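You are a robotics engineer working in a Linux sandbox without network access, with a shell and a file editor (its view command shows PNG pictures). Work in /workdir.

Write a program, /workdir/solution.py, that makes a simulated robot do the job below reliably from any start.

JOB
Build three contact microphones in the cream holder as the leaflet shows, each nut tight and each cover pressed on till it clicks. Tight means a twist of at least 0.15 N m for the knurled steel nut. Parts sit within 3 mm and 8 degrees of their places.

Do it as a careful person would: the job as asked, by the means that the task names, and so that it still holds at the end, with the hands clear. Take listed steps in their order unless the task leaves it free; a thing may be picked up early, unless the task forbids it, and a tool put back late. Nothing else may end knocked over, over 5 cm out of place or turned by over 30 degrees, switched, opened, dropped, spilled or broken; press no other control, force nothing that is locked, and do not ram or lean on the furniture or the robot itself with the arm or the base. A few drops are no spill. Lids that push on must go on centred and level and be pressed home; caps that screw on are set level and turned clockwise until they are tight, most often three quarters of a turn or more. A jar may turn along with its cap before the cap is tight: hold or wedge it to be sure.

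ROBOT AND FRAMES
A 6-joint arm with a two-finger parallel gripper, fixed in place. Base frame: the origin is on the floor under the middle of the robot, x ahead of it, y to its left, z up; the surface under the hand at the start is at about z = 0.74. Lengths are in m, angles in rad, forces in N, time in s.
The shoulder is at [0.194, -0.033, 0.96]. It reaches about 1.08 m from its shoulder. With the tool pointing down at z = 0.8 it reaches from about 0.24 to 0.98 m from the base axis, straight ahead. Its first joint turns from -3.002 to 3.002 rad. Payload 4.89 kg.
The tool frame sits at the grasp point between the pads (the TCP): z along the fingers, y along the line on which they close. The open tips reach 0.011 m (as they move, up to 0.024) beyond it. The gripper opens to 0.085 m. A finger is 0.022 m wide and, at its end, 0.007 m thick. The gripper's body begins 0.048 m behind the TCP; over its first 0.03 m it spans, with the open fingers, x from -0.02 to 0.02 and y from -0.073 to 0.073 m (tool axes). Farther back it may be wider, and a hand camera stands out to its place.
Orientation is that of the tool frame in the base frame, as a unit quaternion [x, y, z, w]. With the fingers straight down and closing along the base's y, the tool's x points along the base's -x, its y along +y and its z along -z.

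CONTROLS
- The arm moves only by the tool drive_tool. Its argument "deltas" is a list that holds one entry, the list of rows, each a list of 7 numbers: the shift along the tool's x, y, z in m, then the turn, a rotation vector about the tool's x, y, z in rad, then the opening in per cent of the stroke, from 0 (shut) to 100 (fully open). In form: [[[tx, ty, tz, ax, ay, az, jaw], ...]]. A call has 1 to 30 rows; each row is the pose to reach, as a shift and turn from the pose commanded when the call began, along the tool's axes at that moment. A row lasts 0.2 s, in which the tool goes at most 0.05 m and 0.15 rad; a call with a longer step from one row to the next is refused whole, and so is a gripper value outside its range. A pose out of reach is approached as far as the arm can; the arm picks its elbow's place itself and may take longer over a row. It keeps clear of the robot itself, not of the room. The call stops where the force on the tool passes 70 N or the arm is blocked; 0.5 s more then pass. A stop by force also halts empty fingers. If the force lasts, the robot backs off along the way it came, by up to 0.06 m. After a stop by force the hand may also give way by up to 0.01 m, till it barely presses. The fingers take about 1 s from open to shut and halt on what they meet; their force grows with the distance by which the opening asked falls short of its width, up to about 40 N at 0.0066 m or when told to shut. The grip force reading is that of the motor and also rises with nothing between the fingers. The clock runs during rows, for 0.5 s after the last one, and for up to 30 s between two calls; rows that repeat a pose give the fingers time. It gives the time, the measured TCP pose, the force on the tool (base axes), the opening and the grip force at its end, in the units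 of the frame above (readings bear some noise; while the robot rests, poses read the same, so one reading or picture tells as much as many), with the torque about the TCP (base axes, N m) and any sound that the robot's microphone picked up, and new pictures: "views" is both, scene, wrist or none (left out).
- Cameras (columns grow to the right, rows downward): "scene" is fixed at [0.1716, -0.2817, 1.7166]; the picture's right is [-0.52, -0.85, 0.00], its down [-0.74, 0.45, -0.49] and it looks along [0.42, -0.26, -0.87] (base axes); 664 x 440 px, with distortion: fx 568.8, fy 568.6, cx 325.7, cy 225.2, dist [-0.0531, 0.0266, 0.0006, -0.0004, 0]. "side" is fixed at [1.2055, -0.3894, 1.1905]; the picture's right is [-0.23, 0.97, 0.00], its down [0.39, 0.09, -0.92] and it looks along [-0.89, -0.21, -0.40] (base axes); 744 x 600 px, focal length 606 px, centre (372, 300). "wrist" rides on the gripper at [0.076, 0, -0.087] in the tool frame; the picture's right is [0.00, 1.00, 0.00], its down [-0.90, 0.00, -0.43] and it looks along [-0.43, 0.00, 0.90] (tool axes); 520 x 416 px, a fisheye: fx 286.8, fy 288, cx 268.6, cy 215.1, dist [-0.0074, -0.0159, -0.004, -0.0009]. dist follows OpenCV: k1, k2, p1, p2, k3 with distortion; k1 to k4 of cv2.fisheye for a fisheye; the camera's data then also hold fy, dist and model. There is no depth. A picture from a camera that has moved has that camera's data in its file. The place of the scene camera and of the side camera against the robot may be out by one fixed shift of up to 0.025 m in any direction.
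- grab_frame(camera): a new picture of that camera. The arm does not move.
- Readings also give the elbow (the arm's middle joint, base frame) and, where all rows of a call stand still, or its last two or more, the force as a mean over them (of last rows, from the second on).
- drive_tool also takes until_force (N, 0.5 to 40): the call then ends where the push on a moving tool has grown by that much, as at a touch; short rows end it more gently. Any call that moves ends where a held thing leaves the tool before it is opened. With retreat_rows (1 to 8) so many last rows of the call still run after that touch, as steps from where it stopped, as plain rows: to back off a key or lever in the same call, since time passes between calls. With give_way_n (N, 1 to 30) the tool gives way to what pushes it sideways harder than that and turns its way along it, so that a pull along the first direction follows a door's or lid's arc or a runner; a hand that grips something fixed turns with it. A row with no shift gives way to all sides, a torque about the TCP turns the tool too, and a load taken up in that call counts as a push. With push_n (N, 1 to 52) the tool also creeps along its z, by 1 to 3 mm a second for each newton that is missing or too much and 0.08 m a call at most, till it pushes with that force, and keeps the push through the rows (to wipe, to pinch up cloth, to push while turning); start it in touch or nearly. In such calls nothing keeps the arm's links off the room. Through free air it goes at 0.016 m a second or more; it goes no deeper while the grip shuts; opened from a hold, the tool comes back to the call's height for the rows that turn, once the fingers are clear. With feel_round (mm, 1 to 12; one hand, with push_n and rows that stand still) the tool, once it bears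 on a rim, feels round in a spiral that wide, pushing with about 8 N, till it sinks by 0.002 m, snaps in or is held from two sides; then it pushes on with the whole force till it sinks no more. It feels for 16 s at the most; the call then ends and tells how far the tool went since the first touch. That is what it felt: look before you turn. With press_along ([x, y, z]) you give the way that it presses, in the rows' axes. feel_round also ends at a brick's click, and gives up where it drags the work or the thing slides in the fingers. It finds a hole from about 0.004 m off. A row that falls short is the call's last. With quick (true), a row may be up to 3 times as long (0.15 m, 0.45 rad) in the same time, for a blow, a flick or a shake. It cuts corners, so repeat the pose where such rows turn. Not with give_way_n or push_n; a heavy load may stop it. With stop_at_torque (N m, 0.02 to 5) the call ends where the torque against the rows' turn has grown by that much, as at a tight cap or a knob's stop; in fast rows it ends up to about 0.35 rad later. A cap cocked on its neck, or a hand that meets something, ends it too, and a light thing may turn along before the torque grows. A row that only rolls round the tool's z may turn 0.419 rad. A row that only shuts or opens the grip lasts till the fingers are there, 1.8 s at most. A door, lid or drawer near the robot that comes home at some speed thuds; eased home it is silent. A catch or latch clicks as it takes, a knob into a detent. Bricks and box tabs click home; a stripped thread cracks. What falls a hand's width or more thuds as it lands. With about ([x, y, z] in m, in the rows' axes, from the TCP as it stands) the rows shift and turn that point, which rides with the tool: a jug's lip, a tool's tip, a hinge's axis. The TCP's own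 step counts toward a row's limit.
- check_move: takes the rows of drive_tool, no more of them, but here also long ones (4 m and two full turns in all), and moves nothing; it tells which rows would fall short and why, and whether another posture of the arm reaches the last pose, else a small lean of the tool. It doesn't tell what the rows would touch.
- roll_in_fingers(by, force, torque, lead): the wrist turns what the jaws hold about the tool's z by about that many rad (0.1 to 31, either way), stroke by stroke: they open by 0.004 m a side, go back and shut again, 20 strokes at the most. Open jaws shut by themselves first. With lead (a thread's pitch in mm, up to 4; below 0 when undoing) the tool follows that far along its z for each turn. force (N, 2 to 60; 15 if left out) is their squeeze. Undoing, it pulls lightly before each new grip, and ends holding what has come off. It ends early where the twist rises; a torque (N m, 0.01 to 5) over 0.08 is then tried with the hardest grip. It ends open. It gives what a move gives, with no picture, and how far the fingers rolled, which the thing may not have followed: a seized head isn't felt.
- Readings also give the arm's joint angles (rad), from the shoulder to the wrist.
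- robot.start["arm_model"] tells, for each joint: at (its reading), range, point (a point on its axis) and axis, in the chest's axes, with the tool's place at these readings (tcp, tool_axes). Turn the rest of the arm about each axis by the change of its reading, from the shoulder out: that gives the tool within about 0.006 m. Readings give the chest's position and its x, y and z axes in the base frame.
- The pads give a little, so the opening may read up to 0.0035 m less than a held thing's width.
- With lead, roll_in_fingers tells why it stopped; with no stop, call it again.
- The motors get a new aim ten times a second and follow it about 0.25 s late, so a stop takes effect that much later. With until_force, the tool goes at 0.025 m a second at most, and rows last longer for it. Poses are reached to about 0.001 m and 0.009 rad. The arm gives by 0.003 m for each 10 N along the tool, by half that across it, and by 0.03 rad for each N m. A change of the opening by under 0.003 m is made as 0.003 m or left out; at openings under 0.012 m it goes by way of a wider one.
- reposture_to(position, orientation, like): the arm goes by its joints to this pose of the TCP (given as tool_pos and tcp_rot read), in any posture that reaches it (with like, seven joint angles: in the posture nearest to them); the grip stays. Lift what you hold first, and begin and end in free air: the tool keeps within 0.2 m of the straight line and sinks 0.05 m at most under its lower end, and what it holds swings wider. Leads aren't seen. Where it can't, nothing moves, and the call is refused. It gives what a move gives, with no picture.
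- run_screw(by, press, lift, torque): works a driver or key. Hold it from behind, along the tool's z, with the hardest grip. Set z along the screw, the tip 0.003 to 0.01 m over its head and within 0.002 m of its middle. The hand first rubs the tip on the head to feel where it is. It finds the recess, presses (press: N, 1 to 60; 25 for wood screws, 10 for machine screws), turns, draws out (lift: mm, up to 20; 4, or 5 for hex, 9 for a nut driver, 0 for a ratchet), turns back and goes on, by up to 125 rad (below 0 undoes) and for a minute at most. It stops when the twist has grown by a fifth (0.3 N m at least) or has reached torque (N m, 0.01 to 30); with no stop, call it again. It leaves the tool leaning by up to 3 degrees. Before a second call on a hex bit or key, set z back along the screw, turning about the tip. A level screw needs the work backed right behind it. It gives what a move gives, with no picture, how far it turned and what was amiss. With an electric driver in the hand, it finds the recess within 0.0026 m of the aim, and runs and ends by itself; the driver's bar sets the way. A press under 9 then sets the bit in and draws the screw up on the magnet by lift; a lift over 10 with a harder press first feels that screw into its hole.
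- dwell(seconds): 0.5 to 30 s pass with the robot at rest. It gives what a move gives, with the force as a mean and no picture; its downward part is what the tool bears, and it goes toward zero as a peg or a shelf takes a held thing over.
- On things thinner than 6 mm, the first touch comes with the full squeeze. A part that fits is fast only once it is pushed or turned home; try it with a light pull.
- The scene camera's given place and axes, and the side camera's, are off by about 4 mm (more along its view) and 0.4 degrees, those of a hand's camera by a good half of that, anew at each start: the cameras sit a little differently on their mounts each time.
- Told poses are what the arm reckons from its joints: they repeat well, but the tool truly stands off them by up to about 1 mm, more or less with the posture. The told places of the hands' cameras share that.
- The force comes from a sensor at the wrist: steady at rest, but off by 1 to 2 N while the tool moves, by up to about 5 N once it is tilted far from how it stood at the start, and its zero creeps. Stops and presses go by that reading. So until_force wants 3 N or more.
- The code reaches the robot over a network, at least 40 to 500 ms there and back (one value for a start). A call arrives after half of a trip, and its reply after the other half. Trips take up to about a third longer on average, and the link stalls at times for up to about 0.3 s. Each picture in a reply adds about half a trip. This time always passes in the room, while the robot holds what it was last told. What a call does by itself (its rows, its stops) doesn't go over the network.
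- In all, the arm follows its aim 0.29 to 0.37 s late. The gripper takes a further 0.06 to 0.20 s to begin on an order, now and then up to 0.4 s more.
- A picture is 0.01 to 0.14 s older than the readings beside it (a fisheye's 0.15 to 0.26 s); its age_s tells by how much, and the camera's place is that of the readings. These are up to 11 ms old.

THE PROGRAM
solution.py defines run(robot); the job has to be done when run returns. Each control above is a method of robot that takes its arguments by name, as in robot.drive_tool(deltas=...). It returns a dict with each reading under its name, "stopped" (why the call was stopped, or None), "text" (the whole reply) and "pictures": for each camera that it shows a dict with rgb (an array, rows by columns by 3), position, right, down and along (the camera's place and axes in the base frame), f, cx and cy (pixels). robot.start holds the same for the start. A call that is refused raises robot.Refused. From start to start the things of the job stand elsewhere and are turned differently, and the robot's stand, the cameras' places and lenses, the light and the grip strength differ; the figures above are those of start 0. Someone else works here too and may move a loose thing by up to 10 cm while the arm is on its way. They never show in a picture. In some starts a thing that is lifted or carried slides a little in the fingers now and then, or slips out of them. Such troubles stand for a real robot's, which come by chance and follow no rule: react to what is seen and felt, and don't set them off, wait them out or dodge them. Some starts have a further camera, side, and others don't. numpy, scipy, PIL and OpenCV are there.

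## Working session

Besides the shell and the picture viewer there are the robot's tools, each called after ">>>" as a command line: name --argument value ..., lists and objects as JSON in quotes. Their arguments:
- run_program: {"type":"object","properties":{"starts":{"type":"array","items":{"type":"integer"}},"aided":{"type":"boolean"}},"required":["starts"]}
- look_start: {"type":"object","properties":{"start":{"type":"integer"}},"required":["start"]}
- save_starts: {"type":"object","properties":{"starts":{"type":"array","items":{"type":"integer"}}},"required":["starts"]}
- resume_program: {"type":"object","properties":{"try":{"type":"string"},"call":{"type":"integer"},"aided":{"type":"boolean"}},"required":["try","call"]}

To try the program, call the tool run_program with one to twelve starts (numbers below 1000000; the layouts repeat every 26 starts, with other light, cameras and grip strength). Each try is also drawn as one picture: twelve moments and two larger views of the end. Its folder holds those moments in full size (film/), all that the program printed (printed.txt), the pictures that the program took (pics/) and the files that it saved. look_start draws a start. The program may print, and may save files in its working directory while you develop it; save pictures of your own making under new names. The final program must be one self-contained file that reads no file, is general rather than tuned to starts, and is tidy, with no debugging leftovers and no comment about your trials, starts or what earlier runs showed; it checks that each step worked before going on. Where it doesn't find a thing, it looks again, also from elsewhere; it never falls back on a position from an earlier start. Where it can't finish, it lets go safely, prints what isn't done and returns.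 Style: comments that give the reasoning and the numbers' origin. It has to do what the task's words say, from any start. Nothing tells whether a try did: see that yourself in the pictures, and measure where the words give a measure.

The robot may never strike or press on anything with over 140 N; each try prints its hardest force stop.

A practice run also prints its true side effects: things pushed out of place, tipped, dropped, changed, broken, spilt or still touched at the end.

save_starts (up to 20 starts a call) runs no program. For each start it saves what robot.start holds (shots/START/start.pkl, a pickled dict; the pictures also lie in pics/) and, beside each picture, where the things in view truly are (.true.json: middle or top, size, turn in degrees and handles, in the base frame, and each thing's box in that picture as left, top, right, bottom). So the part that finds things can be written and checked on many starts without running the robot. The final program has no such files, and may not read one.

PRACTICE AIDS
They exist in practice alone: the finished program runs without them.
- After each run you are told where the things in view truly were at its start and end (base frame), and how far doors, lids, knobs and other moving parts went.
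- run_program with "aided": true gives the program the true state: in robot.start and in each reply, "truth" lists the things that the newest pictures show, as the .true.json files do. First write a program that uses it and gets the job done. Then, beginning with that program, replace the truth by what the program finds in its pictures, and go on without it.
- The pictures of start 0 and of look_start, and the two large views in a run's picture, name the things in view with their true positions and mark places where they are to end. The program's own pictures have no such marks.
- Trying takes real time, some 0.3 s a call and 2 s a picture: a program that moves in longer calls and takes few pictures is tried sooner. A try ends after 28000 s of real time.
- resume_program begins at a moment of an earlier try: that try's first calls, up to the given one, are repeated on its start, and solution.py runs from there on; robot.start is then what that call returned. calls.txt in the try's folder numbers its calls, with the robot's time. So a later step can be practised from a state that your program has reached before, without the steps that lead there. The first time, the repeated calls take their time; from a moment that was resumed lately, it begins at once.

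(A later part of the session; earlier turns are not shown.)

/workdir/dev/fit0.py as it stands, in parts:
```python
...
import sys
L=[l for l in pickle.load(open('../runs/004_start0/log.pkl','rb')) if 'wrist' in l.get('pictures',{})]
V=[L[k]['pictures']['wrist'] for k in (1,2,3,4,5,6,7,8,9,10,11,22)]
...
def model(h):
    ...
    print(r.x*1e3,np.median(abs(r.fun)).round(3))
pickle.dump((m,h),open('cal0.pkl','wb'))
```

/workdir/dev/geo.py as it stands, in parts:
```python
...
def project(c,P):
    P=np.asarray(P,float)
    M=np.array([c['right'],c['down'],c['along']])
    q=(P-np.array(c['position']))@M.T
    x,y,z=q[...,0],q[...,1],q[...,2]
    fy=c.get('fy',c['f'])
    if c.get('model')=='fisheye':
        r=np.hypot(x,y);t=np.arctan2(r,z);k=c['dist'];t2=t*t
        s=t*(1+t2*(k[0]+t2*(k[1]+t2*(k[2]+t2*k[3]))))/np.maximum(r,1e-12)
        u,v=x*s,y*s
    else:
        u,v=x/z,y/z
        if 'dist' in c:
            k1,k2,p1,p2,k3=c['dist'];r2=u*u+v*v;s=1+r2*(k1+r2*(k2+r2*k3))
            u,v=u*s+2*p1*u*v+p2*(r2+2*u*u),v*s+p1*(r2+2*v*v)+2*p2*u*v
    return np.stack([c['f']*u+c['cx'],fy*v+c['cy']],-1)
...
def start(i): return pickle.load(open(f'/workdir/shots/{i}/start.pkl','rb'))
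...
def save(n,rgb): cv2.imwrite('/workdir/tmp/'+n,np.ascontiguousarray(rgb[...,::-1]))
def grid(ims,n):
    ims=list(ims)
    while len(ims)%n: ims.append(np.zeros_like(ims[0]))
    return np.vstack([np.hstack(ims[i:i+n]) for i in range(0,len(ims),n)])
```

```bash
cd /workdir/dev; cat > fit1.py <<'E'
from geo import *
from scipy.optimize import least_squares
L=[l for l in pickle.load(open('../runs/004_start0/log.pkl','rb')) if 'wrist' in l.get('pictures',{})]
m,h=pickle.load(open('cal0.pkl','rb'))
def cam(c,m):
    M=np.array([c['right'],c['down'],c['along']]).T
    u,_,vt=np.linalg.svd(M);M=u@vt
    M2=M@Rot.from_rotvec(m[3:6]).as_matrix()
    d=dict(c);d['position']=c['position']+M@m[:3];d['right'],d['down'],d['along']=M2.T
    return d
V=[cam(l['pictures']['wrist'],m) for l in L]
def circle(r,z,n=32):
    a=np.arange(n)*2*np.pi/n
    return np.c_[r*np.cos(a),r*np.sin(a),np.full(n,z)],np.c_[-np.sin(a),np.cos(a),0*a]
def hexa(r,z,yaw,n=5):
    P=[];T=[]
    for k in range(6):
        a=yaw+k*np.pi/3;nn=np.array([np.cos(a),np.sin(a),0]);t=np.array([-nn[1],nn[0],0])
        for s in np.linspace(-.45,.45,n):P.append(nn*r+t*r*s+[0,0,z]);T.append(t)
    return np.array(P),np.array(T)
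def edges(c,P,T,w):
    uv=project(c,P)
    t=project(c,P+T*1e-4)-uv;t/=np.linalg.norm(t,axis=1)[:,None]
    n=np.c_[t[:,1],-t[:,0]]
    s=np.arange(-w-1,w+1.01,0.25)
    S=uv[:,None,None]+n[:,None,None]*s[None,:,None,None]+t[:,None,None]*np.array([-.7,0,.7])[None,None,:,None]
    im=c['rgb'].astype(np.float32)
    prof=cv2.remap(im,S[...,0].reshape(len(P),-1).astype(np.float32),S[...,1].reshape(len(P),-1).astype(np.float32),cv2.INTER_CUBIC).reshape(len(P),len(s),3,3).mean(2)
    g=prof[:,6:]-prof[:,:-6];ss=s[3:-3]
    sc=np.linalg.norm(g,axis=2)
    i=sc[:,1:-1].argmax(1)+1;r=np.arange(len(P))
    a,b,cc=sc[r,i-1],sc[r,i],sc[r,i+1]
    off=ss[i]+0.25*0.5*(a-cc)/np.minimum(a-2*b+cc,-1e-6)
    ok=(b>25)&(b>=a)&(b>=cc)&(uv[:,0]>8)&(uv[:,0]<512)&(uv[:,1]>8)&(uv[:,1]<250)
    return uv+n*off[:,None],n,ok
def fit(model,x,views,ws=(3,2,1.5,1.2),name=None):
    x=np.array(x,float)
    for w in ws:
        E=[edges(c,*model(x,c),w) for c in views]
        f=lambda x:np.concatenate([((project(c,model(x,c)[0])-e)*n).sum(1)[ok] for c,(e,n,ok) in zip(views,E)])
        r=least_squares(f,x,loss='soft_l1',f_scale=0.3,x_scale=1e-3);x=r.x
    print(name,(x*1e3).round(2),len(r.fun),np.median(abs(r.fun)).round(2))
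    return x
def cat(o,*parts): return np.vstack([p[0] for p in parts])+o,np.vstack([p[1] for p in parts])
if __name__=='__main__':
    ring=lambda x,c:cat(x[:3],circle(x[3],0),circle(x[4],0,12))
    fit(ring,[.49,-.638,.748,.011,.003],[V[k] for k in (2,3,4,6,7,9,10,11,16,17)],name='pink')
    fit(ring,[.608,-.648,.748,.011,.003],[V[k] for k in (2,3,6,7,9,10,11)],name='pink')
    fit(ring,[.606,-.546,.75,.011,.003],[V[k] for k in (1,12,13,14,15,18,19)],name='purple')
    fit(ring,[.549,-.555,.749,.012,.003],[V[k] for k in (1,12,13,14,15,16,17,18,19)],name='nut')
    fit(ring,[.424,-.571,.749,.012,.003],[V[k] for k in (1,12,13,16,17,18,19)],name='nut')
    fit(lambda x,c:cat(x[:3],circle(x[3],0)),[.423,-.638,.778,.0165],[V[k] for k in (2,4,5,6,9,10,16,17)],name='cover')
    for p,yaw,vs in (((.553,-.627),100,(2,3,4,5,6,7,9,10,11,16,17)),((.493,-.576),93,(12,13,15,16,17,18,19))):
        vs=[V[k] for k in vs]
        x=fit(lambda x,c:cat(x[:3],hexa(x[3],0,x[4])),[*p,.756,.016,np.radians(yaw)],vs,name='hex')
        x2=fit(lambda x,c:cat(x[:3],circle(x[3],0)),[*x[:2],.7605,.0135],vs,ws=(2,1.5,1.2),name='boss')
        x3=fit(lambda x,c:cat(x[:3],circle(x[3],0,12)),[*x[:2],.788,.0018],vs,ws=(2,1.5,1.2),name='tip')
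        ims=[]
        for c in vs:
            P,_=cat(np.r_[x[:2],0],hexa(x[3],x[2],x[4]),hexa(x[3],.74,x[4]),circle(x2[3],x2[2]),circle(x3[3],x3[2],8),circle(.0025,x2[2],8))
            uv=project(c,P);u0=(uv.mean(0)-50).astype(int)
            im=cv2.warpAffine(c['rgb'],np.array([[4,0,-4*u0[0]],[0,4,-4*u0[1]]],float),(400,400),flags=cv2.INTER_CUBIC)
            for q in (uv-u0)*4: cv2.circle(im,tuple(q.round().astype(int)),1,(255,0,0),-1)
            ims.append(im)
        if yaw==100: save('m0.png',grid(ims,4))
E
python3 fit1.py
```

```text
pink [ 489.81 -637.83  748.75   11.26    3.11] 427 0.23
pink [ 608.04 -647.83  748.72   11.29    3.09] 301 0.29
purple [ 605.73 -546.3   750.49   11.14    3.04] 299 0.26
nut [ 548.56 -554.92  749.94   12.04    3.02] 396 0.15
nut [ 423.55 -570.66  749.47   12.05    3.07] 308 0.15
cover [ 423.55 -637.77  778.35   16.13] 228 0.25
hex [ 552.85 -626.88  757.13   16.17 1741.69] 298 0.24
boss [ 552.92 -626.9   763.01   13.04] 298 0.29
tip [ 552.91 -626.87  789.31    1.97] 116 0.23
hex [ 493.24 -575.4   756.91   16.14 1617.08] 178 0.16
boss [ 493.19 -575.37  762.76   12.92] 171 0.19
tip [ 493.37 -575.49  788.9     1.93] 55 0.18
```

View /workdir/tmp/m0.png

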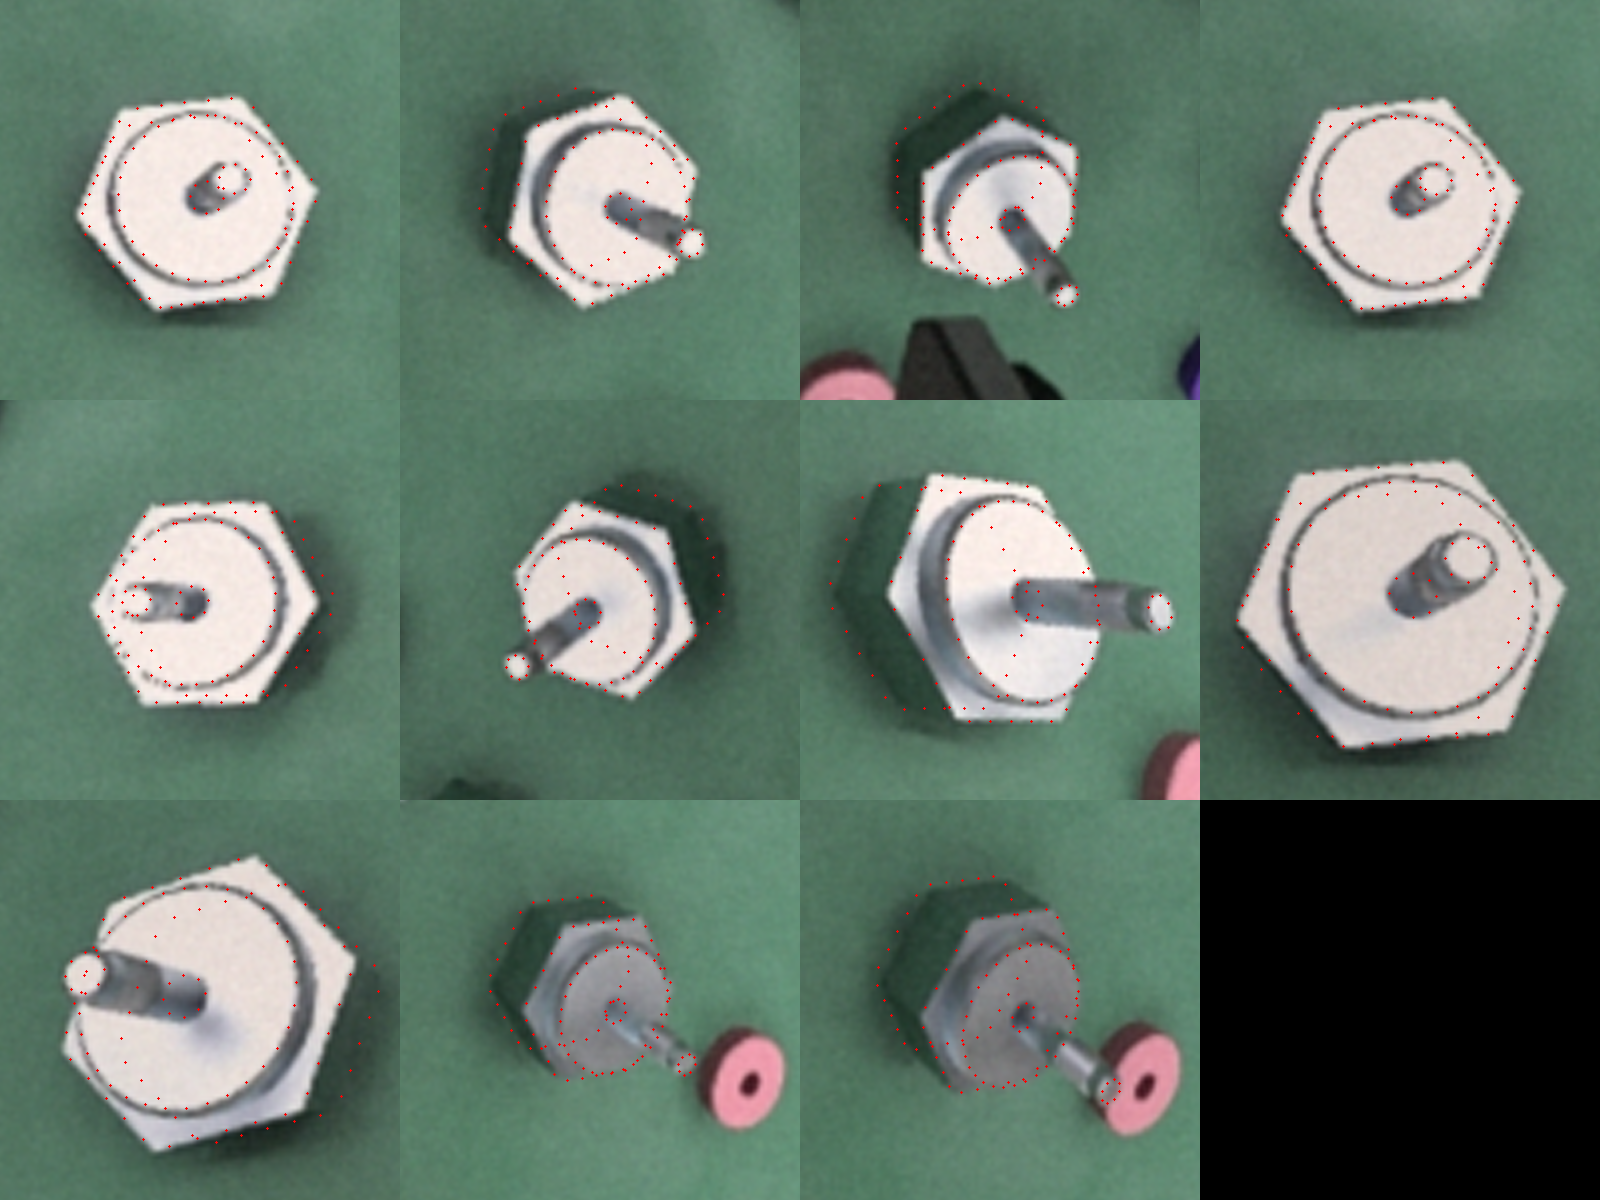

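```bash
cd /workdir; cat > dev/base.py <<'E'
import numpy as np, pickle
from scipy.spatial.transform import Rotation as Rot
np.set_printoptions(precision=4,suppress=True,linewidth=200)
DOWN=np.diag([-1.,1.,-1.])
def Rz(a): return Rot.from_rotvec([0,0,a]).as_matrix()
def Y(deg): return Rz(np.radians(deg))@DOWN
LOG=[]
class A:
    def __init__(s,robot):
        s.r=robot; s.last=robot.start; s.jaw=100; s.sync()
    def sync(s): s.cp=s.p; s.cR=s.R
    @property
    def p(s): return np.array(s.last['tool_pos'])
    @property
    def R(s): return Rot.from_quat(s.last['tcp_rot']).as_matrix()
    def note(s,tag,r):
        s.last=r
        extra=[l for l in r['text'].split('\n') if l.split(':')[0] not in ('clock','tool_pos','tcp_rot','force','wrist_torque','grip_width','grasp_force','joint angles','elbow','chest position','chest axes',"joints allow a turn about the tool's z of")]
        print(len(LOG)+1,tag,r['clock'],'p',s.p,'e',((s.p-s.cp)*1e3).round(1),(Rot.from_matrix(s.R@s.cR.T).as_rotvec()*1e3).round(0),'F',r['force'],'T',r['wrist_torque'],'w',r['grip_width'],r['grasp_force'],r['stopped'],extra or '')
        LOG.append(dict(r,tag=tag)); pickle.dump(LOG,open('log.pkl','wb'))
        return r
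    def move(s,p=None,R=None,w=None,views='none',step=0.045,hold=1,tag='',**kw):
        if w is not None: s.jaw=w/0.085*100
        p=s.cp if p is None else np.array(p,float); R=s.cR if R is None else R
        d=s.cR.T@(p-s.cp); v=Rot.from_matrix(s.cR.T@R).as_rotvec()
        n=int(max(1,np.ceil(np.linalg.norm(d)/step),np.ceil(np.linalg.norm(v)/0.14)))
        rows=[[*(d*k/n),*(v*k/n),s.jaw] for k in range(1,n+1)]
        rows+= [rows[-1]]*hold
        r=s.r.drive_tool(deltas=[[list(map(float,r)) for r in rows]],views=views,**kw)
        s.cp,s.cR=p,R
        s.note(tag,r)
        if r['stopped'] or 'push_n' in kw: s.sync()
        return r
E
cat dev/base.py > solution.py; cat >> solution.py <<'E'
def run(robot):
    a=A(robot)
    a.move([0.42,-0.50,0.9],Y(-90))
    for w in (0.085,0.032,0.022):
        a.move([0.42,-0.50,0.775],w=w,hold=5)
        a.move([0.42,-0.50,0.74],step=0.002,until_force=3,tag='touch %.3f'%w)
        a.move(tag='still',hold=2)
    def pick(x,y,z,yaw,w,tag):
        a.move([a.cp[0],a.cp[1],0.86]);a.move([x,y,0.86],Y(yaw),w=w+0.014)
        a.move([x,y,z],hold=2,views='wrist',tag='down '+tag,step=0.03)
        a.move(w=0,hold=0,tag='shut')
        a.move([x,y,0.86],hold=2,views='wrist',tag='held '+tag)
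    px,py=0.4356,-0.7507
    pick(0.4932,-0.5754,0.773,-57.3,0.034,'foot')
    a.move([px,py,0.86],Y(-90));a.move([px,py,0.795],hold=2,views='wrist',tag='over')
    a.move([px,py,0.775],step=0.002,until_force=4,tag='seat',views='wrist')
    a.move(w=0.044,hold=2,tag='open')
    a.move([px,py,0.84],hold=2,views='wrist')
    for (x,y,zs,tag) in ((0.4898,-0.6378,0.022,'washer'),(0.349,-0.669,0.030,'weight'),(0.4236,-0.5707,0.040,'nut')):
        pick(x,y,0.7655,-90,0.024,tag)
        a.move([px,py,0.86],Y(-90));a.move([px,py,0.7655+0.058+0.004],hold=2,views='wrist',tag='over')
        a.move([px,py,0.7655+0.010+zs-0.004],step=0.002,until_force=4,tag='seat',views='wrist')
        if tag=='nut': break
        a.move(w=0.034,hold=2,tag='open')
        a.move([px,py,0.86],hold=2,views='wrist')
E
```

```text
(no output)
```

>>> run_program --starts '[0]' --aided true

```text
start 0: the program ran to its end; ended at 85 s after 48 calls; force stops 0; side effects: cm nut3 is still touched; picture: runs/005_start0/film.png
truly, at the start (base frame, m): microphone foot middle [0.493, -0.576, 0.764], turned 93.0 degrees; pink piezo washer middle [0.49, -0.638, 0.744], turned -24.0 degrees; brass weight middle [0.651, -0.581, 0.745], turned -177.0 degrees; microphone foot middle [0.553, -0.627, 0.764], turned 100.0 degrees; pink piezo washer middle [0.695, -0.62, 0.744], turned 63.0 degrees; purple weight middle [0.606, -0.546, 0.745], turned -93.0 degrees; microphone foot middle [0.656, -0.487, 0.764], turned 86.0 degrees; pink piezo washer middle [0.608, -0.648, 0.744], turned 113.0 degrees; black weight middle [0.349, -0.669, 0.745], turned 116.0 degrees; knurled steel nut middle [0.549, -0.555, 0.744], turned 160.0 degrees; red microphone cover middle [0.331, -0.587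, 0.759], turned -56.0 degrees; knurled steel nut middle [0.606, -0.49, 0.744], turned -171.0 degrees; yellow microphone cover middle [0.336, -0.498, 0.759], turned -34.0 degrees; knurled steel nut middle [0.424, -0.571, 0.744], turned -146.0 degrees; blue microphone cover middle [0.423, -0.638, 0.759], turned -60.0 degrees; wooden tray middle [0.115, -0.636, 0.754], turned 180.0 degrees
truly, at the end (base frame, m): microphone foot middle [0.436, -0.751, 0.774], turned 60.0 degrees; pink piezo washer middle [0.436, -0.751, 0.776], turned -23.0 degrees; brass weight middle [0.651, -0.581, 0.745], turned -177.0 degrees; microphone foot middle [0.553, -0.627, 0.764], turned 100.0 degrees; pink piezo washer middle [0.695, -0.62, 0.744], turned 63.0 degrees; purple weight middle [0.606, -0.546, 0.745], turned -93.0 degrees; microphone foot middle [0.656, -0.487, 0.764], turned 86.0 degrees; pink piezo washer middle [0.608, -0.648, 0.744], turned 113.0 degrees; black weight middle [0.435, -0.751, 0.785], turned 116.0 degrees; knurled steel nut middle [0.549, -0.555, 0.744], turned 160.0 degrees; red microphone cover middle [0.331, -0.587, 0.759], turned -56.0 degrees; knurled steel nut middle [0.606, -0.49, 0.744], turned -171.0 degrees; yellow microphone cover middle [0.336, -0.498, 0.759], turned -34.0 degrees; knurled steel nut middle [0.436, -0.751, 0.8], turned -146.0 degrees; blue microphone cover middle [0.423, -0.638, 0.759], turned -60.0 degrees; microphone leaflet middle [0.524, -0.923, 0.873], turned 170.0 degrees
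02] w 0.0228 40.2 None 
37 over 65.8 p [ 0.4355 -0.7507  0.8274] e [-0.1  0.  -0.1] [-1. -1.  3.] F [0.0, 0.1, -0.1] T [-0.03, -0.04, 0.03] w 0.0228 40.0 None ['mean force: [0.06, 0.06, -0.38]']
38 seat 69.5 p [ 0.4356 -0.7511  0.8053] e [ 0.  -0.4  3.8] [-1. -1.  3.] F [0.1, 0.3, -0.1] T [-0.06, -0.04, -0.01] w 0.0228 39.5 stopped in row 15: the force on the tool changed by as much as was asked; the commanded pose now lies on the row's line, as far along as the tool got ["stopped in row 15: the force on the tool changed by as much as was asked; the commanded pose now lies on the row's line, as far along as the tool got"]
39 open 71.0 p [ 0.4356 -0.7512  0.8054] e [ 0.  -0.1  0.1] [0. 0. 0.] F [0.1, 0.3, -0.2] T [-0.05, -0.04, 0.0] w 0.0344 0.0 None ['mean force: [0.1, 0.46, -0.07]']
40  72.4 p [ 0.4355 -0.7507  0.8599] e [-0.1  0.  -0.1] [0. 0. 0.] F [0.0, 0.0, -0.8] T [-0.01, -0.01, -0.01] w 0.0344 0.0 None ['mean force: [0.09, 0.27, -0.44]']
41  73.5 p [ 0.4355 -0.7508  0.8598] e [-0.1 -0.1 -0.2] [0. 0. 0.] F [0.1, 0.0, -0.8] T [0.01, 0.0, -0.02] w 0.0344 0.1 None ['mean force: [0.16, 0.03, -0.82]']
42  75.4 p [ 0.4241 -0.5705  0.8596] e [ 0.5  0.2 -0.4] [-3. -3.  3.] F [-0.1, 0.1, 0.0] T [-0.01, -0.06, 0.0] w 0.0384 0.0 None 
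43 down nut 77.2 p [ 0.4239 -0.571   0.7655] e [ 0.3 -0.3  0. ] [-1. -1.  3.] F [-0.4, 0.9, -0.2] T [-0.13, -0.07, 0.01] w 0.0384 0.0 None ['mean force: [-0.19, 0.56, -0.18]']
44 shut 78.7 p [ 0.424  -0.571   0.7656] e [ 0.4 -0.3  0.1] [-1. -1.  3.] F [-0.2, 0.7, 0.2] T [-0.12, -0.08, 0.01] w 0.0248 39.5 None ['mean force: [-0.14, 0.76, 0.07]']
45 held nut 80.4 p [ 0.4238 -0.5709  0.8595] e [ 0.2 -0.2 -0.5] [-1. -1.  3.] F [0.2, 0.1, -0.9] T [-0.04, 0.0, -0.02] w 0.0248 39.9 None ['mean force: [0.1, 0.34, -0.41]']
46  82.3 p [ 0.4356 -0.7509  0.86  ] e [ 0.  -0.2  0. ] [-1. -1.  3.] F [-0.1, 0.6, -0.5] T [-0.08, -0.03, -0.01] w 0.0248 39.9 None 
47 over 83.5 p [ 0.4356 -0.7507  0.8276] e [0.  0.  0.1] [-1. -1.  3.] F [0.4, 0.7, 0.6] T [-0.13, 0.04, 0.03] w 0.0248 39.3 None ['mean force: [0.16, 0.36, -0.01]']
48 seat 85.4 p [ 0.4357 -0.7509  0.8214] e [ 0.1 -0.2  9.9] [-1. -1.  3.] F [0.6, 0.5, 0.3] T [-0.11, 0.03, 0.05] w 0.0248 39.7 stopped in row 6: the force on the tool changed by as much as was asked; the commanded pose now lies on the row's line, as far along as the tool got ["stopped in row 6: the force on the tool changed by as much as was asked; the commanded pose now lies on the row's line, as far along as the tool got"]
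```

```bash
cd /workdir; cut -c1-175 runs/005_start0/printed.txt | head -36; cd dev; python3 - <<'E'
from geo import *
L=[l for l in pickle.load(open('../runs/005_start0/log.pkl','rb')) if 'wrist' in l.get('pictures',{})]
ims=[]
for l in L:
    im=cv2.resize(l['pictures']['wrist']['rgb'][170:350,170:370],None,fx=2,fy=2,interpolation=cv2.INTER_CUBIC)
    cv2.putText(im,l['tag'],(5,20),0,0.7,(255,0,0),2);ims.append(im)
save('m0.png',grid(ims,5))
E
```

```text
1  3.3 p [ 0.4204 -0.5004  0.9001] e [ 0.4 -0.4  0.1] [-0.  3. -3.] F [-0.3, 0.3, -0.4] T [-0.05, -0.07, 0.0] w 0.0852 0.1 None 
2  5.5 p [ 0.42   -0.5005  0.7752] e [ 0.  -0.5  0.2] [-0.  3. -3.] F [0.7, 0.4, 0.2] T [-0.05, 0.09, 0.02] w 0.0852 0.1 None ['mean force: [0.59, 0.18, -0.21]']
3 touch 0.085 9.0 p [ 0.4201 -0.5005  0.751 ] e [ 0.1 -0.5 11. ] [-0.  3. -3.] F [0.1, -0.1, 0.7] T [0.02, 0.0, 0.0] w 0.0852 0.5 stopped in row 15: the force on the tool chan
4 still 10.2 p [ 0.4201 -0.5005  0.7511] e [0.  0.  0.1] [0. 0. 0.] F [0.1, -0.1, 0.3] T [0.0, -0.02, 0.01] w 0.0852 1.0 None ['mean force: [0.05, -0.04, 0.56]']
5  12.1 p [ 0.4198 -0.4996  0.7748] e [-0.2  0.4 -0.2] [-3. -3.  3.] F [0.4, 0.4, 0.0] T [-0.07, 0.04, 0.01] w 0.032 0.0 None ['mean force: [0.24, 0.57, -0.21]']
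6 touch 0.032 14.3 p [ 0.4198 -0.4997  0.7634] e [-0.2  0.3 23.4] [-3. -3.  3.] F [-0.2, 0.3, 0.8] T [-0.03, -0.06, 0.02] w 0.032 0.0 stopped in row 8: the force on the tool c
7 still 15.5 p [ 0.4199 -0.4998  0.7634] e [ 0.1 -0.1  0. ] [0. 0. 0.] F [-0.2, 0.1, 0.3] T [-0.02, -0.08, 0.0] w 0.032 0.1 None ['mean force: [-0.32, 0.03, 0.43]']
8  17.4 p [ 0.4196 -0.4997  0.7753] e [-0.4  0.3  0.3] [0. 0. 0.] F [0.3, 0.3, -1.1] T [-0.04, 0.01, -0.01] w 0.022 0.0 None ['mean force: [0.23, 0.46, -0.99]']
9 touch 0.022 19.4 p [ 0.4199 -0.5     0.7641] e [-0.1  0.  24.1] [0. 0. 0.] F [-0.3, 0.9, 0.1] T [-0.13, -0.07, 0.03] w 0.022 0.0 stopped in row 8: the force on the tool chan
10 still 20.7 p [ 0.42   -0.5     0.7641] e [0.1 0.  0. ] [0. 0. 0.] F [0.0, 1.0, 0.0] T [-0.15, -0.02, 0.02] w 0.022 0.0 None ['mean force: [-0.13, 0.95, -0.02]']
11  22.1 p [ 0.4202 -0.5     0.8602] e [0.3 0.  0.2] [0. 0. 0.] F [-0.1, 0.1, -0.3] T [-0.03, -0.04, -0.02] w 0.022 0.0 None 
12  24.0 p [ 0.4929 -0.576   0.8597] e [-0.3 -0.6 -0.3] [ 2. -1.  1.] F [0.2, 0.1, -0.2] T [-0.04, 0.02, 0.01] w 0.048 0.0 None 
13 down foot 25.7 p [ 0.4935 -0.5757  0.7728] e [ 0.3 -0.3 -0.2] [-1. -2.  1.] F [0.3, 0.1, -0.3] T [-0.03, 0.02, 0.0] w 0.048 0.0 None ['mean force: [0.26, 0.17, -0.43]']
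14 shut 27.4 p [ 0.4934 -0.5757  0.773 ] e [ 0.2 -0.3  0. ] [-1. -2.  1.] F [-0.2, 0.6, -0.2] T [-0.06, -0.04, 0.01] w 0.032 39.2 None ['mean force: [0.06, 0.38, -0.29]']
15 held foot 28.9 p [ 0.4928 -0.5759  0.8604] e [-0.4 -0.5  0.4] [ 2. -1.  1.] F [0.1, 0.3, -1.8] T [-0.05, -0.02, -0.01] w 0.032 39.6 None ['mean force: [0.03, 0.59, -1.47]']
16  30.9 p [ 0.435  -0.7511  0.8592] e [-0.6 -0.4 -0.8] [ 1. -4. -0.] F [-0.1, 0.6, -1.8] T [-0.09, -0.01, 0.0] w 0.032 39.6 None 
17 over 32.4 p [ 0.4353 -0.7513  0.7949] e [-0.3 -0.6 -0.1] [ 1. -4. -0.] F [0.5, 0.5, -1.5] T [-0.07, 0.02, 0.01] w 0.032 39.8 None ['mean force: [0.46, 0.31, -1.69]']
18 seat 34.9 p [ 0.4352 -0.7513  0.783 ] e [-0.4 -0.6  8. ] [ 0. -3. -0.] F [-0.8, 0.4, 0.2] T [-0.08, -0.11, 0.02] w 0.032 39.9 stopped in row 10: the force on the tool chang
19 open 36.4 p [ 0.4352 -0.7513  0.783 ] e [0. 0. 0.] [0. 0. 0.] F [-0.6, 0.3, -0.2] T [-0.05, -0.11, 0.02] w 0.0444 0.1 None ['mean force: [-0.54, 0.35, -0.12]']
20  37.8 p [ 0.4358 -0.7504  0.8401] e [0.2 0.3 0.1] [0. 0. 0.] F [-0.5, 0.1, -0.3] T [-0.04, -0.1, -0.02] w 0.0444 0.1 None ['mean force: [-0.21, 0.21, -0.36]']
21  38.9 p [ 0.4356 -0.7502  0.8599] e [ 0.   0.5 -0.1] [0. 0. 0.] F [0.0, 0.4, -1.0] T [-0.09, -0.01, -0.01] w 0.0444 0.0 None 
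22  40.4 p [ 0.4904 -0.6373  0.8598] e [ 0.6  0.5 -0.2] [6. 3. 1.] F [-0.6, 0.6, 0.2] T [-0.09, -0.14, 0.01] w 0.0384 0.0 None 
23 down washer 42.2 p [ 0.4903 -0.6376  0.7651] e [ 0.5  0.2 -0.4] [ 4.  1. -0.] F [-0.4, 0.0, 0.4] T [-0.01, -0.08, 0.02] w 0.0384 0.0 None ['mean force: [-0.24, 0.21, 0.05]'
24 shut 43.7 p [ 0.4903 -0.6376  0.7652] e [ 0.5  0.2 -0.3] [ 4.  1. -0.] F [-0.6, -0.1, 0.5] T [0.02, -0.11, 0.03] w 0.0224 39.5 None ['mean force: [-0.53, 0.21, 0.46]']
25 held washer 45.4 p [ 0.4901 -0.6376  0.8595] e [ 0.3  0.2 -0.5] [ 4.  1. -0.] F [-0.1, 0.5, -0.6] T [-0.08, -0.04, -0.01] w 0.0224 39.7 None ['mean force: [-0.12, 0.72, -0.
26  46.9 p [ 0.4359 -0.7511  0.8596] e [ 0.3 -0.4 -0.4] [ 6.  3. -0.] F [0.9, 0.5, 0.1] T [-0.08, 0.12, 0.0] w 0.0224 39.5 None 
27 over 48.1 p [ 0.4367 -0.7504  0.8274] e [ 1.1  0.3 -0.1] [4. 1. 1.] F [-0.8, -0.3, 0.1] T [0.04, -0.15, 0.04] w 0.0224 39.6 None ['mean force: [-0.57, -0.28, -0.51]']
28 seat 52.5 p [ 0.4364 -0.7506  0.7973] e [0.8 0.1 3.8] [ 6.  3. -0.] F [0.2, 0.3, 0.5] T [-0.04, -0.02, 0.01] w 0.0224 40.2 stopped in row 19: the force on the tool changed 
29 open 54.1 p [ 0.4363 -0.7507  0.7973] e [-0.1 -0.1  0. ] [-1. -1. -0.] F [0.3, 0.6, 0.2] T [-0.09, 0.02, 0.02] w 0.034 0.0 None ['mean force: [0.32, 0.31, 0.24]']
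30  55.6 p [ 0.4349 -0.7508  0.8604] e [-0.7 -0.1  0.4] [-1. -1. -0.] F [-0.4, 0.4, -1.1] T [-0.05, -0.07, -0.02] w 0.034 0.1 None ['mean force: [-0.18, 0.71, -0.57]']
31  56.7 p [ 0.435  -0.7508  0.8603] e [-0.6 -0.1  0.3] [-1. -1. -0.] F [-0.6, 0.6, -1.2] T [-0.09, -0.08, -0.01] w 0.034 0.2 None ['mean force: [-0.23, 0.49, -1.05]']
32  58.1 p [ 0.3488 -0.669   0.8601] e [-0.2  0.   0.1] [3. 0. 1.] F [0.0, 0.0, -0.5] T [0.0, -0.03, 0.02] w 0.038 0.0 None 
33 down weight 60.0 p [ 0.349  -0.6694  0.7653] e [ 0.  -0.4 -0.2] [3. 0. 1.] F [-0.4, -0.2, 0.6] T [0.02, -0.08, 0.03] w 0.038 0.0 None ['mean force: [-0.14, -0.3, 0.09]']
34 shut 61.5 p [ 0.349  -0.6694  0.7654] e [ 0.  -0.4 -0.1] [3. 0. 1.] F [-0.2, -0.3, 0.7] T [0.02, -0.03, 0.03] w 0.0228 40.1 None ['mean force: [-0.38, -0.15, 0.78]']
35 held weight 63.1 p [ 0.3491 -0.6686  0.8598] e [ 0.1  0.4 -0.2] [-1. -1.  3.] F [0.1, 0.4, -1.3] T [-0.06, -0.02, -0.01] w 0.0228 39.5 None ['mean force: [-0.01, 0.5, -0.8]
36  64.6 p [ 0.4357 -0.7507  0.8602] e [0.1 0.  0.2] [-1. -1.  3.] F [-0.3, 0.1, -0.5] T [-0.04, -0.05, -0.02] w 0.0228 40.2 None 
```

View /workdir/tmp/m0.png

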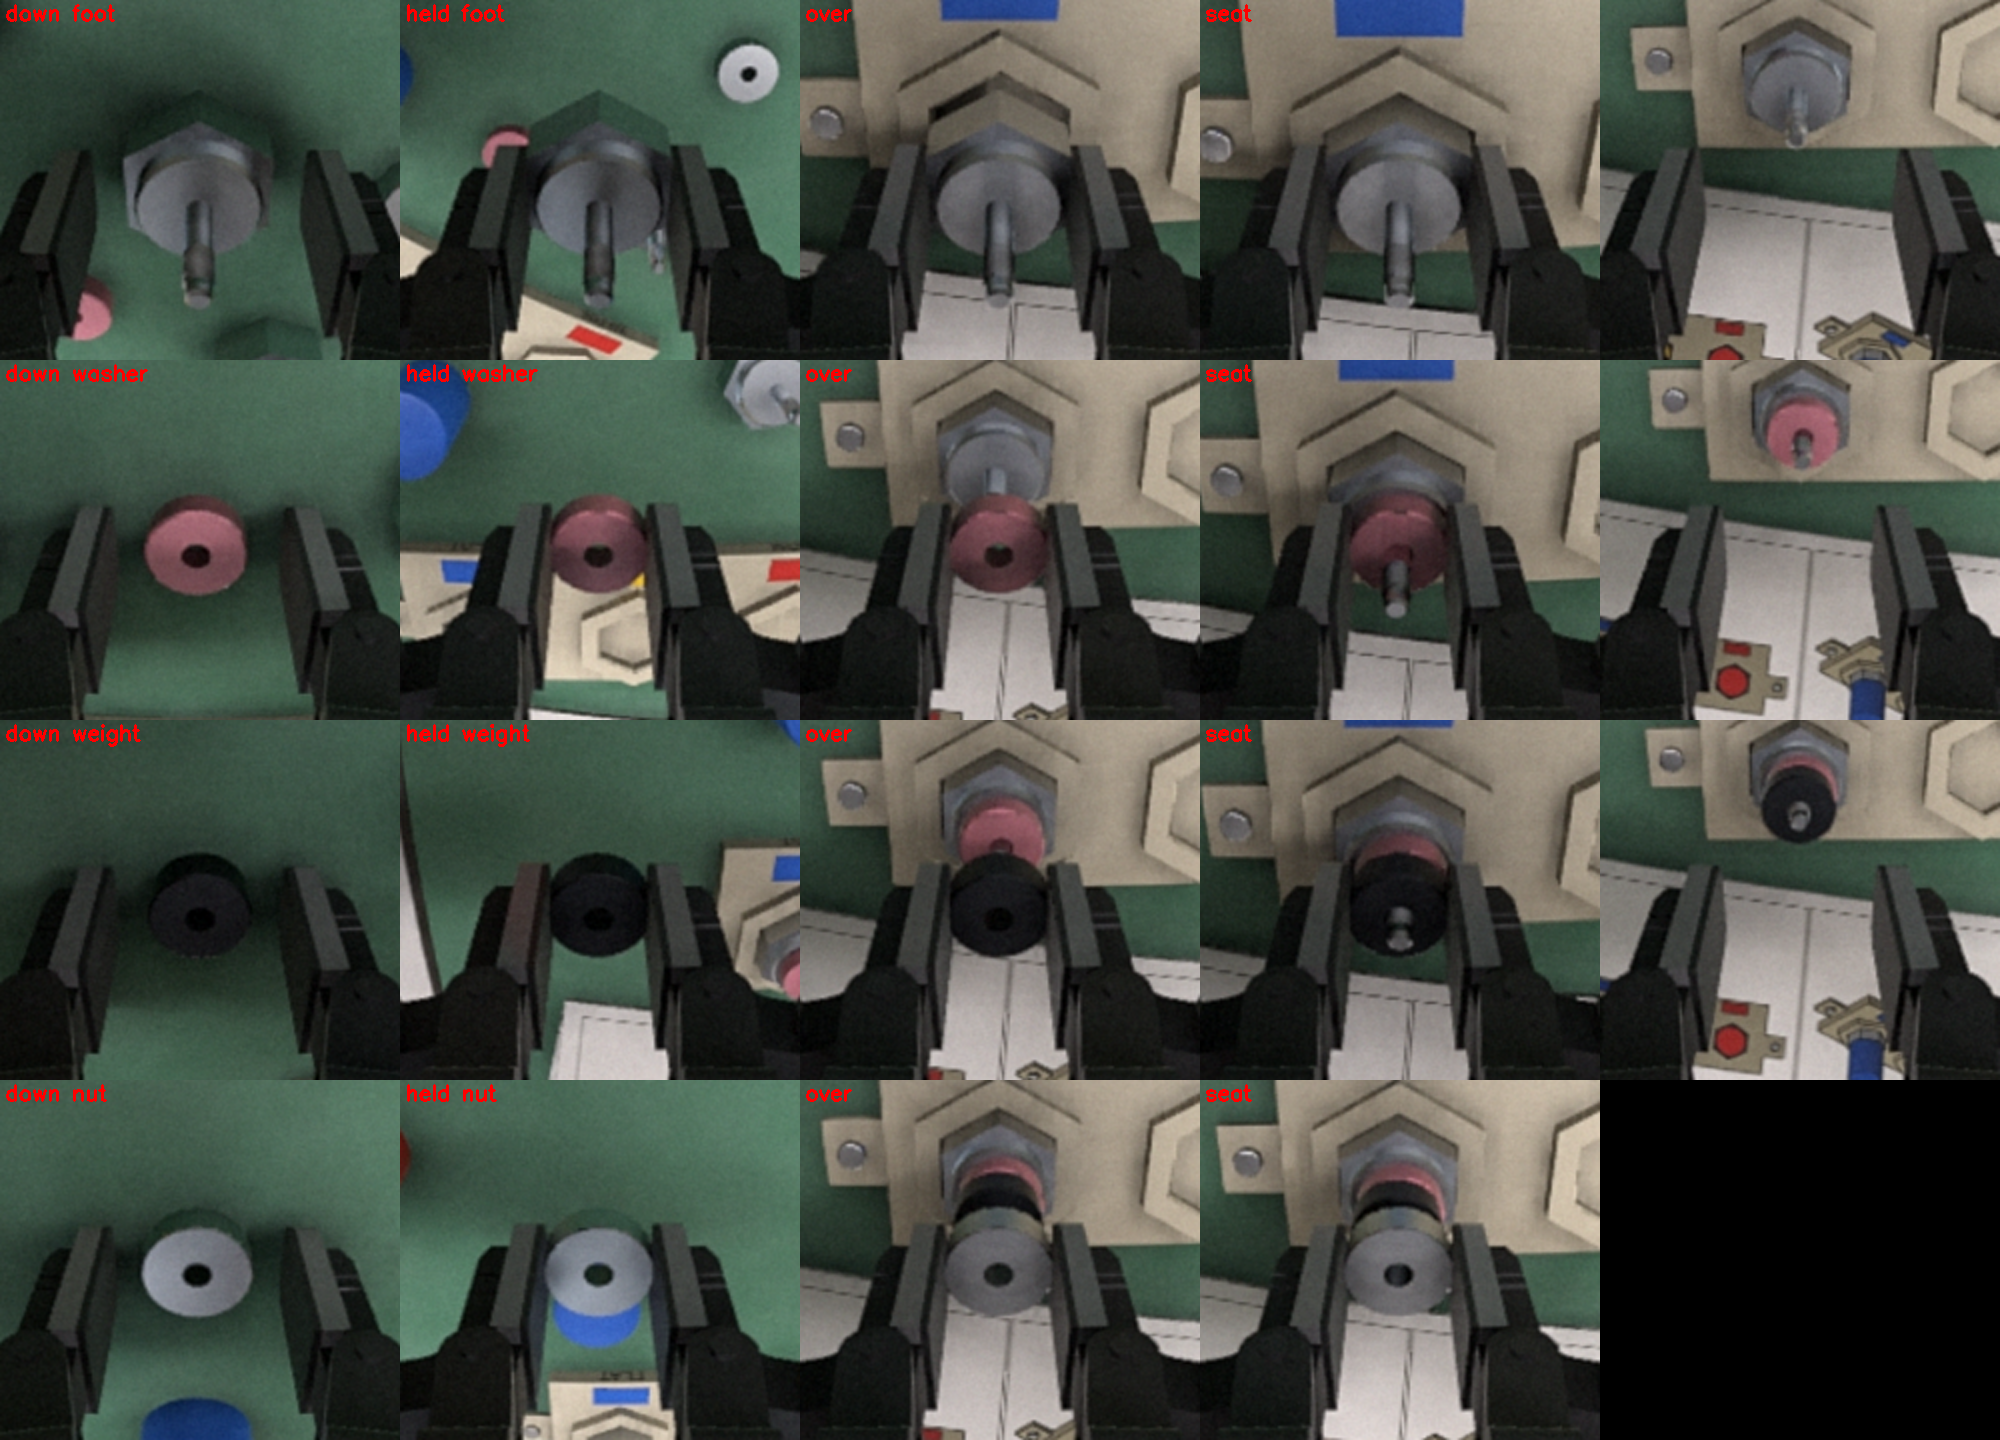

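```bash
cd /workdir; cat dev/base.py > solution.py; cat >> solution.py <<'E'
def tr(a,name='nut'):
    r=a.r.grab_frame(camera='wrist')
    for t in r['truth']:
        if np.hypot(t['centre'][0]-.4356,t['centre'][1]+.7507)<0.02: print('    ',t['name'],t['centre'],t['yaw'],t['tilt'],t['foot_top_z'])
def run(robot):
    a=A(robot)
    print(robot.start['text'])
    tr(a)
    for k in range(5):
        r=robot.roll_in_fingers(by=6.28,force=15,torque=0.2,lead=1.0)
        a.note('roll',r);tr(a)
        if r['stopped']: break
E
```

```text
(no output)
```

>>> resume_program --try "runs/005_start0" --call 48 --aided true

```text
start 0: the program ran to its end; ended at 232 s after 11 calls; force stops 0; side effects: none; picture: runs/006_start0/film.png
truly, at the start (base frame, m): microphone foot middle [0.493, -0.576, 0.764], turned 93.0 degrees; pink piezo washer middle [0.49, -0.638, 0.744], turned -24.0 degrees; brass weight middle [0.651, -0.581, 0.745], turned -177.0 degrees; microphone foot middle [0.553, -0.627, 0.764], turned 100.0 degrees; pink piezo washer middle [0.695, -0.62, 0.744], turned 63.0 degrees; purple weight middle [0.606, -0.546, 0.745], turned -93.0 degrees; microphone foot middle [0.656, -0.487, 0.764], turned 86.0 degrees; pink piezo washer middle [0.608, -0.648, 0.744], turned 113.0 degrees; black weight middle [0.349, -0.669, 0.745], turned 116.0 degrees; knurled steel nut middle [0.549, -0.555, 0.744], turned 160.0 degrees; red microphone cover middle [0.331, -0.587, 0.759], turned -56.0 degrees; knurled steel nut middle [0.606, -0.49, 0.744], turned -171.0 degrees; yellow microphone cover middle [0.336, -0.498, 0.759], turned -34.0 degrees; knurled steel nut middle [0.424, -0.571, 0.744], turned -146.0 degrees; blue microphone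 cover middle [0.423, -0.638, 0.759], turned -60.0 degrees; wooden tray middle [0.115, -0.636, 0.754], turned 180.0 degrees
truly, at the end (base frame, m): microphone foot middle [0.436, -0.751, 0.774], turned 58.0 degrees; pink piezo washer middle [0.436, -0.751, 0.776], turned -26.0 degrees; brass weight middle [0.651, -0.581, 0.745], turned -177.0 degrees; microphone foot middle [0.553, -0.627, 0.764], turned 100.0 degrees; pink piezo washer middle [0.695, -0.62, 0.744], turned 63.0 degrees; purple weight middle [0.606, -0.546, 0.745], turned -93.0 degrees; microphone foot middle [0.656, -0.487, 0.764], turned 86.0 degrees; pink piezo washer middle [0.608, -0.648, 0.744], turned 113.0 degrees; black weight middle [0.436, -0.751, 0.785], turned 114.0 degrees; knurled steel nut middle [0.549, -0.555, 0.744], turned 160.0 degrees; red microphone cover middle [0.331, -0.587, 0.759], turned -56.0 degrees; knurled steel nut middle [0.606, -0.49, 0.744], turned -171.0 degrees; yellow microphone cover middle [0.336, -0.498, 0.759], turned -34.0 degrees; knurled steel nut middle [0.436, -0.751, 0.795], turned -143.0 degrees; blue microphone cover middle [0.423, -0.638, 0.759], turned -60.0 degrees; microphone leaflet middle [0.524, -0.923, 0.873], turned 170.0 degrees
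     black weight [0.435, -0.751, 0.785] 116.0 0 [0.78, 0.79]
     knurled steel nut [0.436, -0.751, 0.8] -146.0 0 [0.796, 0.805]
1 roll 114.4 p [ 0.4357 -0.7511  0.8204] e [ 0.2 -0.2 -1.3] [ 1. -4.  1.] F [-0.1, 1.0, 0.1] T [-0.15, -0.08, 0.01] w 0.0376 0.1 None ['mean force: [-0.22, 0.81, 0.16]', 'fingers rolled: 6.283', 'strokes: 4']
     microphone foot [0.435, -0.751, 0.774] 57.0 0 [0.75, 0.798]
     pink piezo washer [0.436, -0.751, 0.776] -26.0 0 [0.772, 0.78]
     black weight [0.435, -0.751, 0.785] 114.0 0 [0.78, 0.79]
     knurled steel nut [0.435, -0.751, 0.799] -146.0 0 [0.795, 0.804]
2 roll 143.8 p [ 0.4355 -0.7507  0.8192] e [ 0.   0.2 -2.5] [-4. -7.  1.] F [0.0, 0.9, 0.0] T [-0.13, -0.01, 0.0] w 0.0376 0.0 None ['mean force: [0.14, 0.82, 0.12]', 'fingers rolled: 6.283', 'strokes: 4']
     microphone foot [0.435, -0.751, 0.774] 57.0 0 [0.75, 0.798]
     pink piezo washer [0.436, -0.751, 0.776] -26.0 0 [0.772, 0.78]
     black weight [0.435, -0.751, 0.785] 114.0 0 [0.78, 0.79]
     knurled steel nut [0.435, -0.751, 0.798] -145.0 0 [0.794, 0.803]
3 roll 173.0 p [ 0.435  -0.7511  0.8188] e [-0.5 -0.2 -2.9] [ -3. -11.  16.] F [0.4, 0.0, -0.2] T [-0.01, 0.03, 0.01] w 0.0376 0.1 None ['mean force: [0.1, 0.19, -0.15]', 'fingers rolled: 6.283', 'strokes: 4']
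     microphone foot [0.435, -0.751, 0.774] 58.0 0 [0.75, 0.798]
     pink piezo washer [0.436, -0.751, 0.776] -26.0 0 [0.772, 0.78]
     black weight [0.435, -0.751, 0.785] 114.0 0 [0.78, 0.79]
     knurled steel nut [0.435, -0.751, 0.797] -145.0 0 [0.793, 0.802]
4 roll 202.8 p [ 0.435  -0.7506  0.8182] e [-0.5  0.3 -3.5] [ -7. -13.  16.] F [-0.6, 1.1, -0.1] T [-0.17, -0.09, 0.01] w 0.0376 0.0 None ['mean force: [-0.33, 1.06, 0.33]', 'fingers rolled: 6.283', 'strokes: 4']
     microphone foot [0.435, -0.751, 0.774] 58.0 0 [0.75, 0.798]
     pink piezo washer [0.436, -0.751, 0.776] -26.0 0 [0.772, 0.78]
     black weight [0.435, -0.751, 0.785] 114.0 0 [0.78, 0.79]
     knurled steel nut [0.435, -0.751, 0.796] -144.0 0 [0.792, 0.801]
5 roll 232.3 p [ 0.434  -0.7502  0.8181] e [-1.5  0.7 -3.6] [-17. -11.  16.] F [0.7, 0.1, 0.5] T [-0.04, 0.08, 0.0] w 0.0376 0.1 None ['mean force: [0.75, -0.06, 0.44]', 'fingers rolled: 6.283', 'strokes: 4']
     microphone foot [0.436, -0.751, 0.774] 58.0 0 [0.75, 0.798]
     pink piezo washer [0.436, -0.751, 0.776] -26.0 0 [0.772, 0.78]
     black weight [0.436, -0.751, 0.785] 114.0 0 [0.78, 0.79]
     knurled steel nut [0.436, -0.751, 0.795] -143.0 0 [0.791, 0.8]
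```

```bash
cd /workdir; cat runs/006_start0/calls.txt | tail -4; cat dev/base.py > solution.py; cat >> solution.py <<'E'
def tr(a,name='nut'):
    r=a.r.grab_frame(camera='wrist')
    for t in r['truth']:
        if np.hypot(t['centre'][0]-.4356,t['centre'][1]+.7507)<0.02: print('    ',t['name'],t['centre'],t['yaw'],t['tilt'],t['foot_top_z'])
def run(robot):
    a=A(robot)
    px,py=0.4356,-0.7507
    a.move([px,py,0.8165],Y(-90),w=0.037)
    r=robot.roll_in_fingers(by=12,force=15,torque=0.2,lead=1.0)
    a.note('roll',r);tr(a);a.sync()
    a.move([px,py,0.8155],Y(-90),w=0.037)
    a.move(w=0,hold=0);a.move(hold=2)
    for k in range(1,9):
        a.move(R=Y(-90-k*1.0),hold=2,tag='twist')
        if abs(a.last['wrist_torque'][2])>0.35: break
    tr(a)
    a.move(w=0.037,hold=2)
    a.move([px,py,0.88],Y(-90),views='wrist',hold=2)
    def pick(x,y,z,yaw,w,tag):
        a.move([a.cp[0],a.cp[1],0.88]);a.move([x,y,0.88],Y(yaw),w=w+0.014)
        a.move([x,y,z],hold=2,views='wrist',tag='down '+tag,step=0.03)
        a.move(w=0,hold=0,tag='shut')
        a.move([x,y,0.88],hold=2,views='wrist',tag='held '+tag)
    pick(0.4235,-0.6378,0.78,-90,0.033,'cover')
    a.move([px,py,0.88],Y(-90));a.move([px,py,0.78+0.064],hold=2,views='wrist',tag='over')
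    a.move([px,py,0.80],step=0.002,until_force=4,tag='seat',views='wrist')
    tr(a)
    for k in range(16):
        a.move(a.cp-[0,0,0.001],hold=2,tag='press')
        if a.last['force'][2]>45: break
    tr(a)
    a.move(w=0.045,hold=2)
    a.move([px,py,0.88],Y(-90),views='wrist',hold=2);tr(a)
E
```

```text
56 202.8 s roll_in_fingers
57 202.9 s grab_frame
58 232.3 s roll_in_fingers
59 232.4 s grab_frame
```

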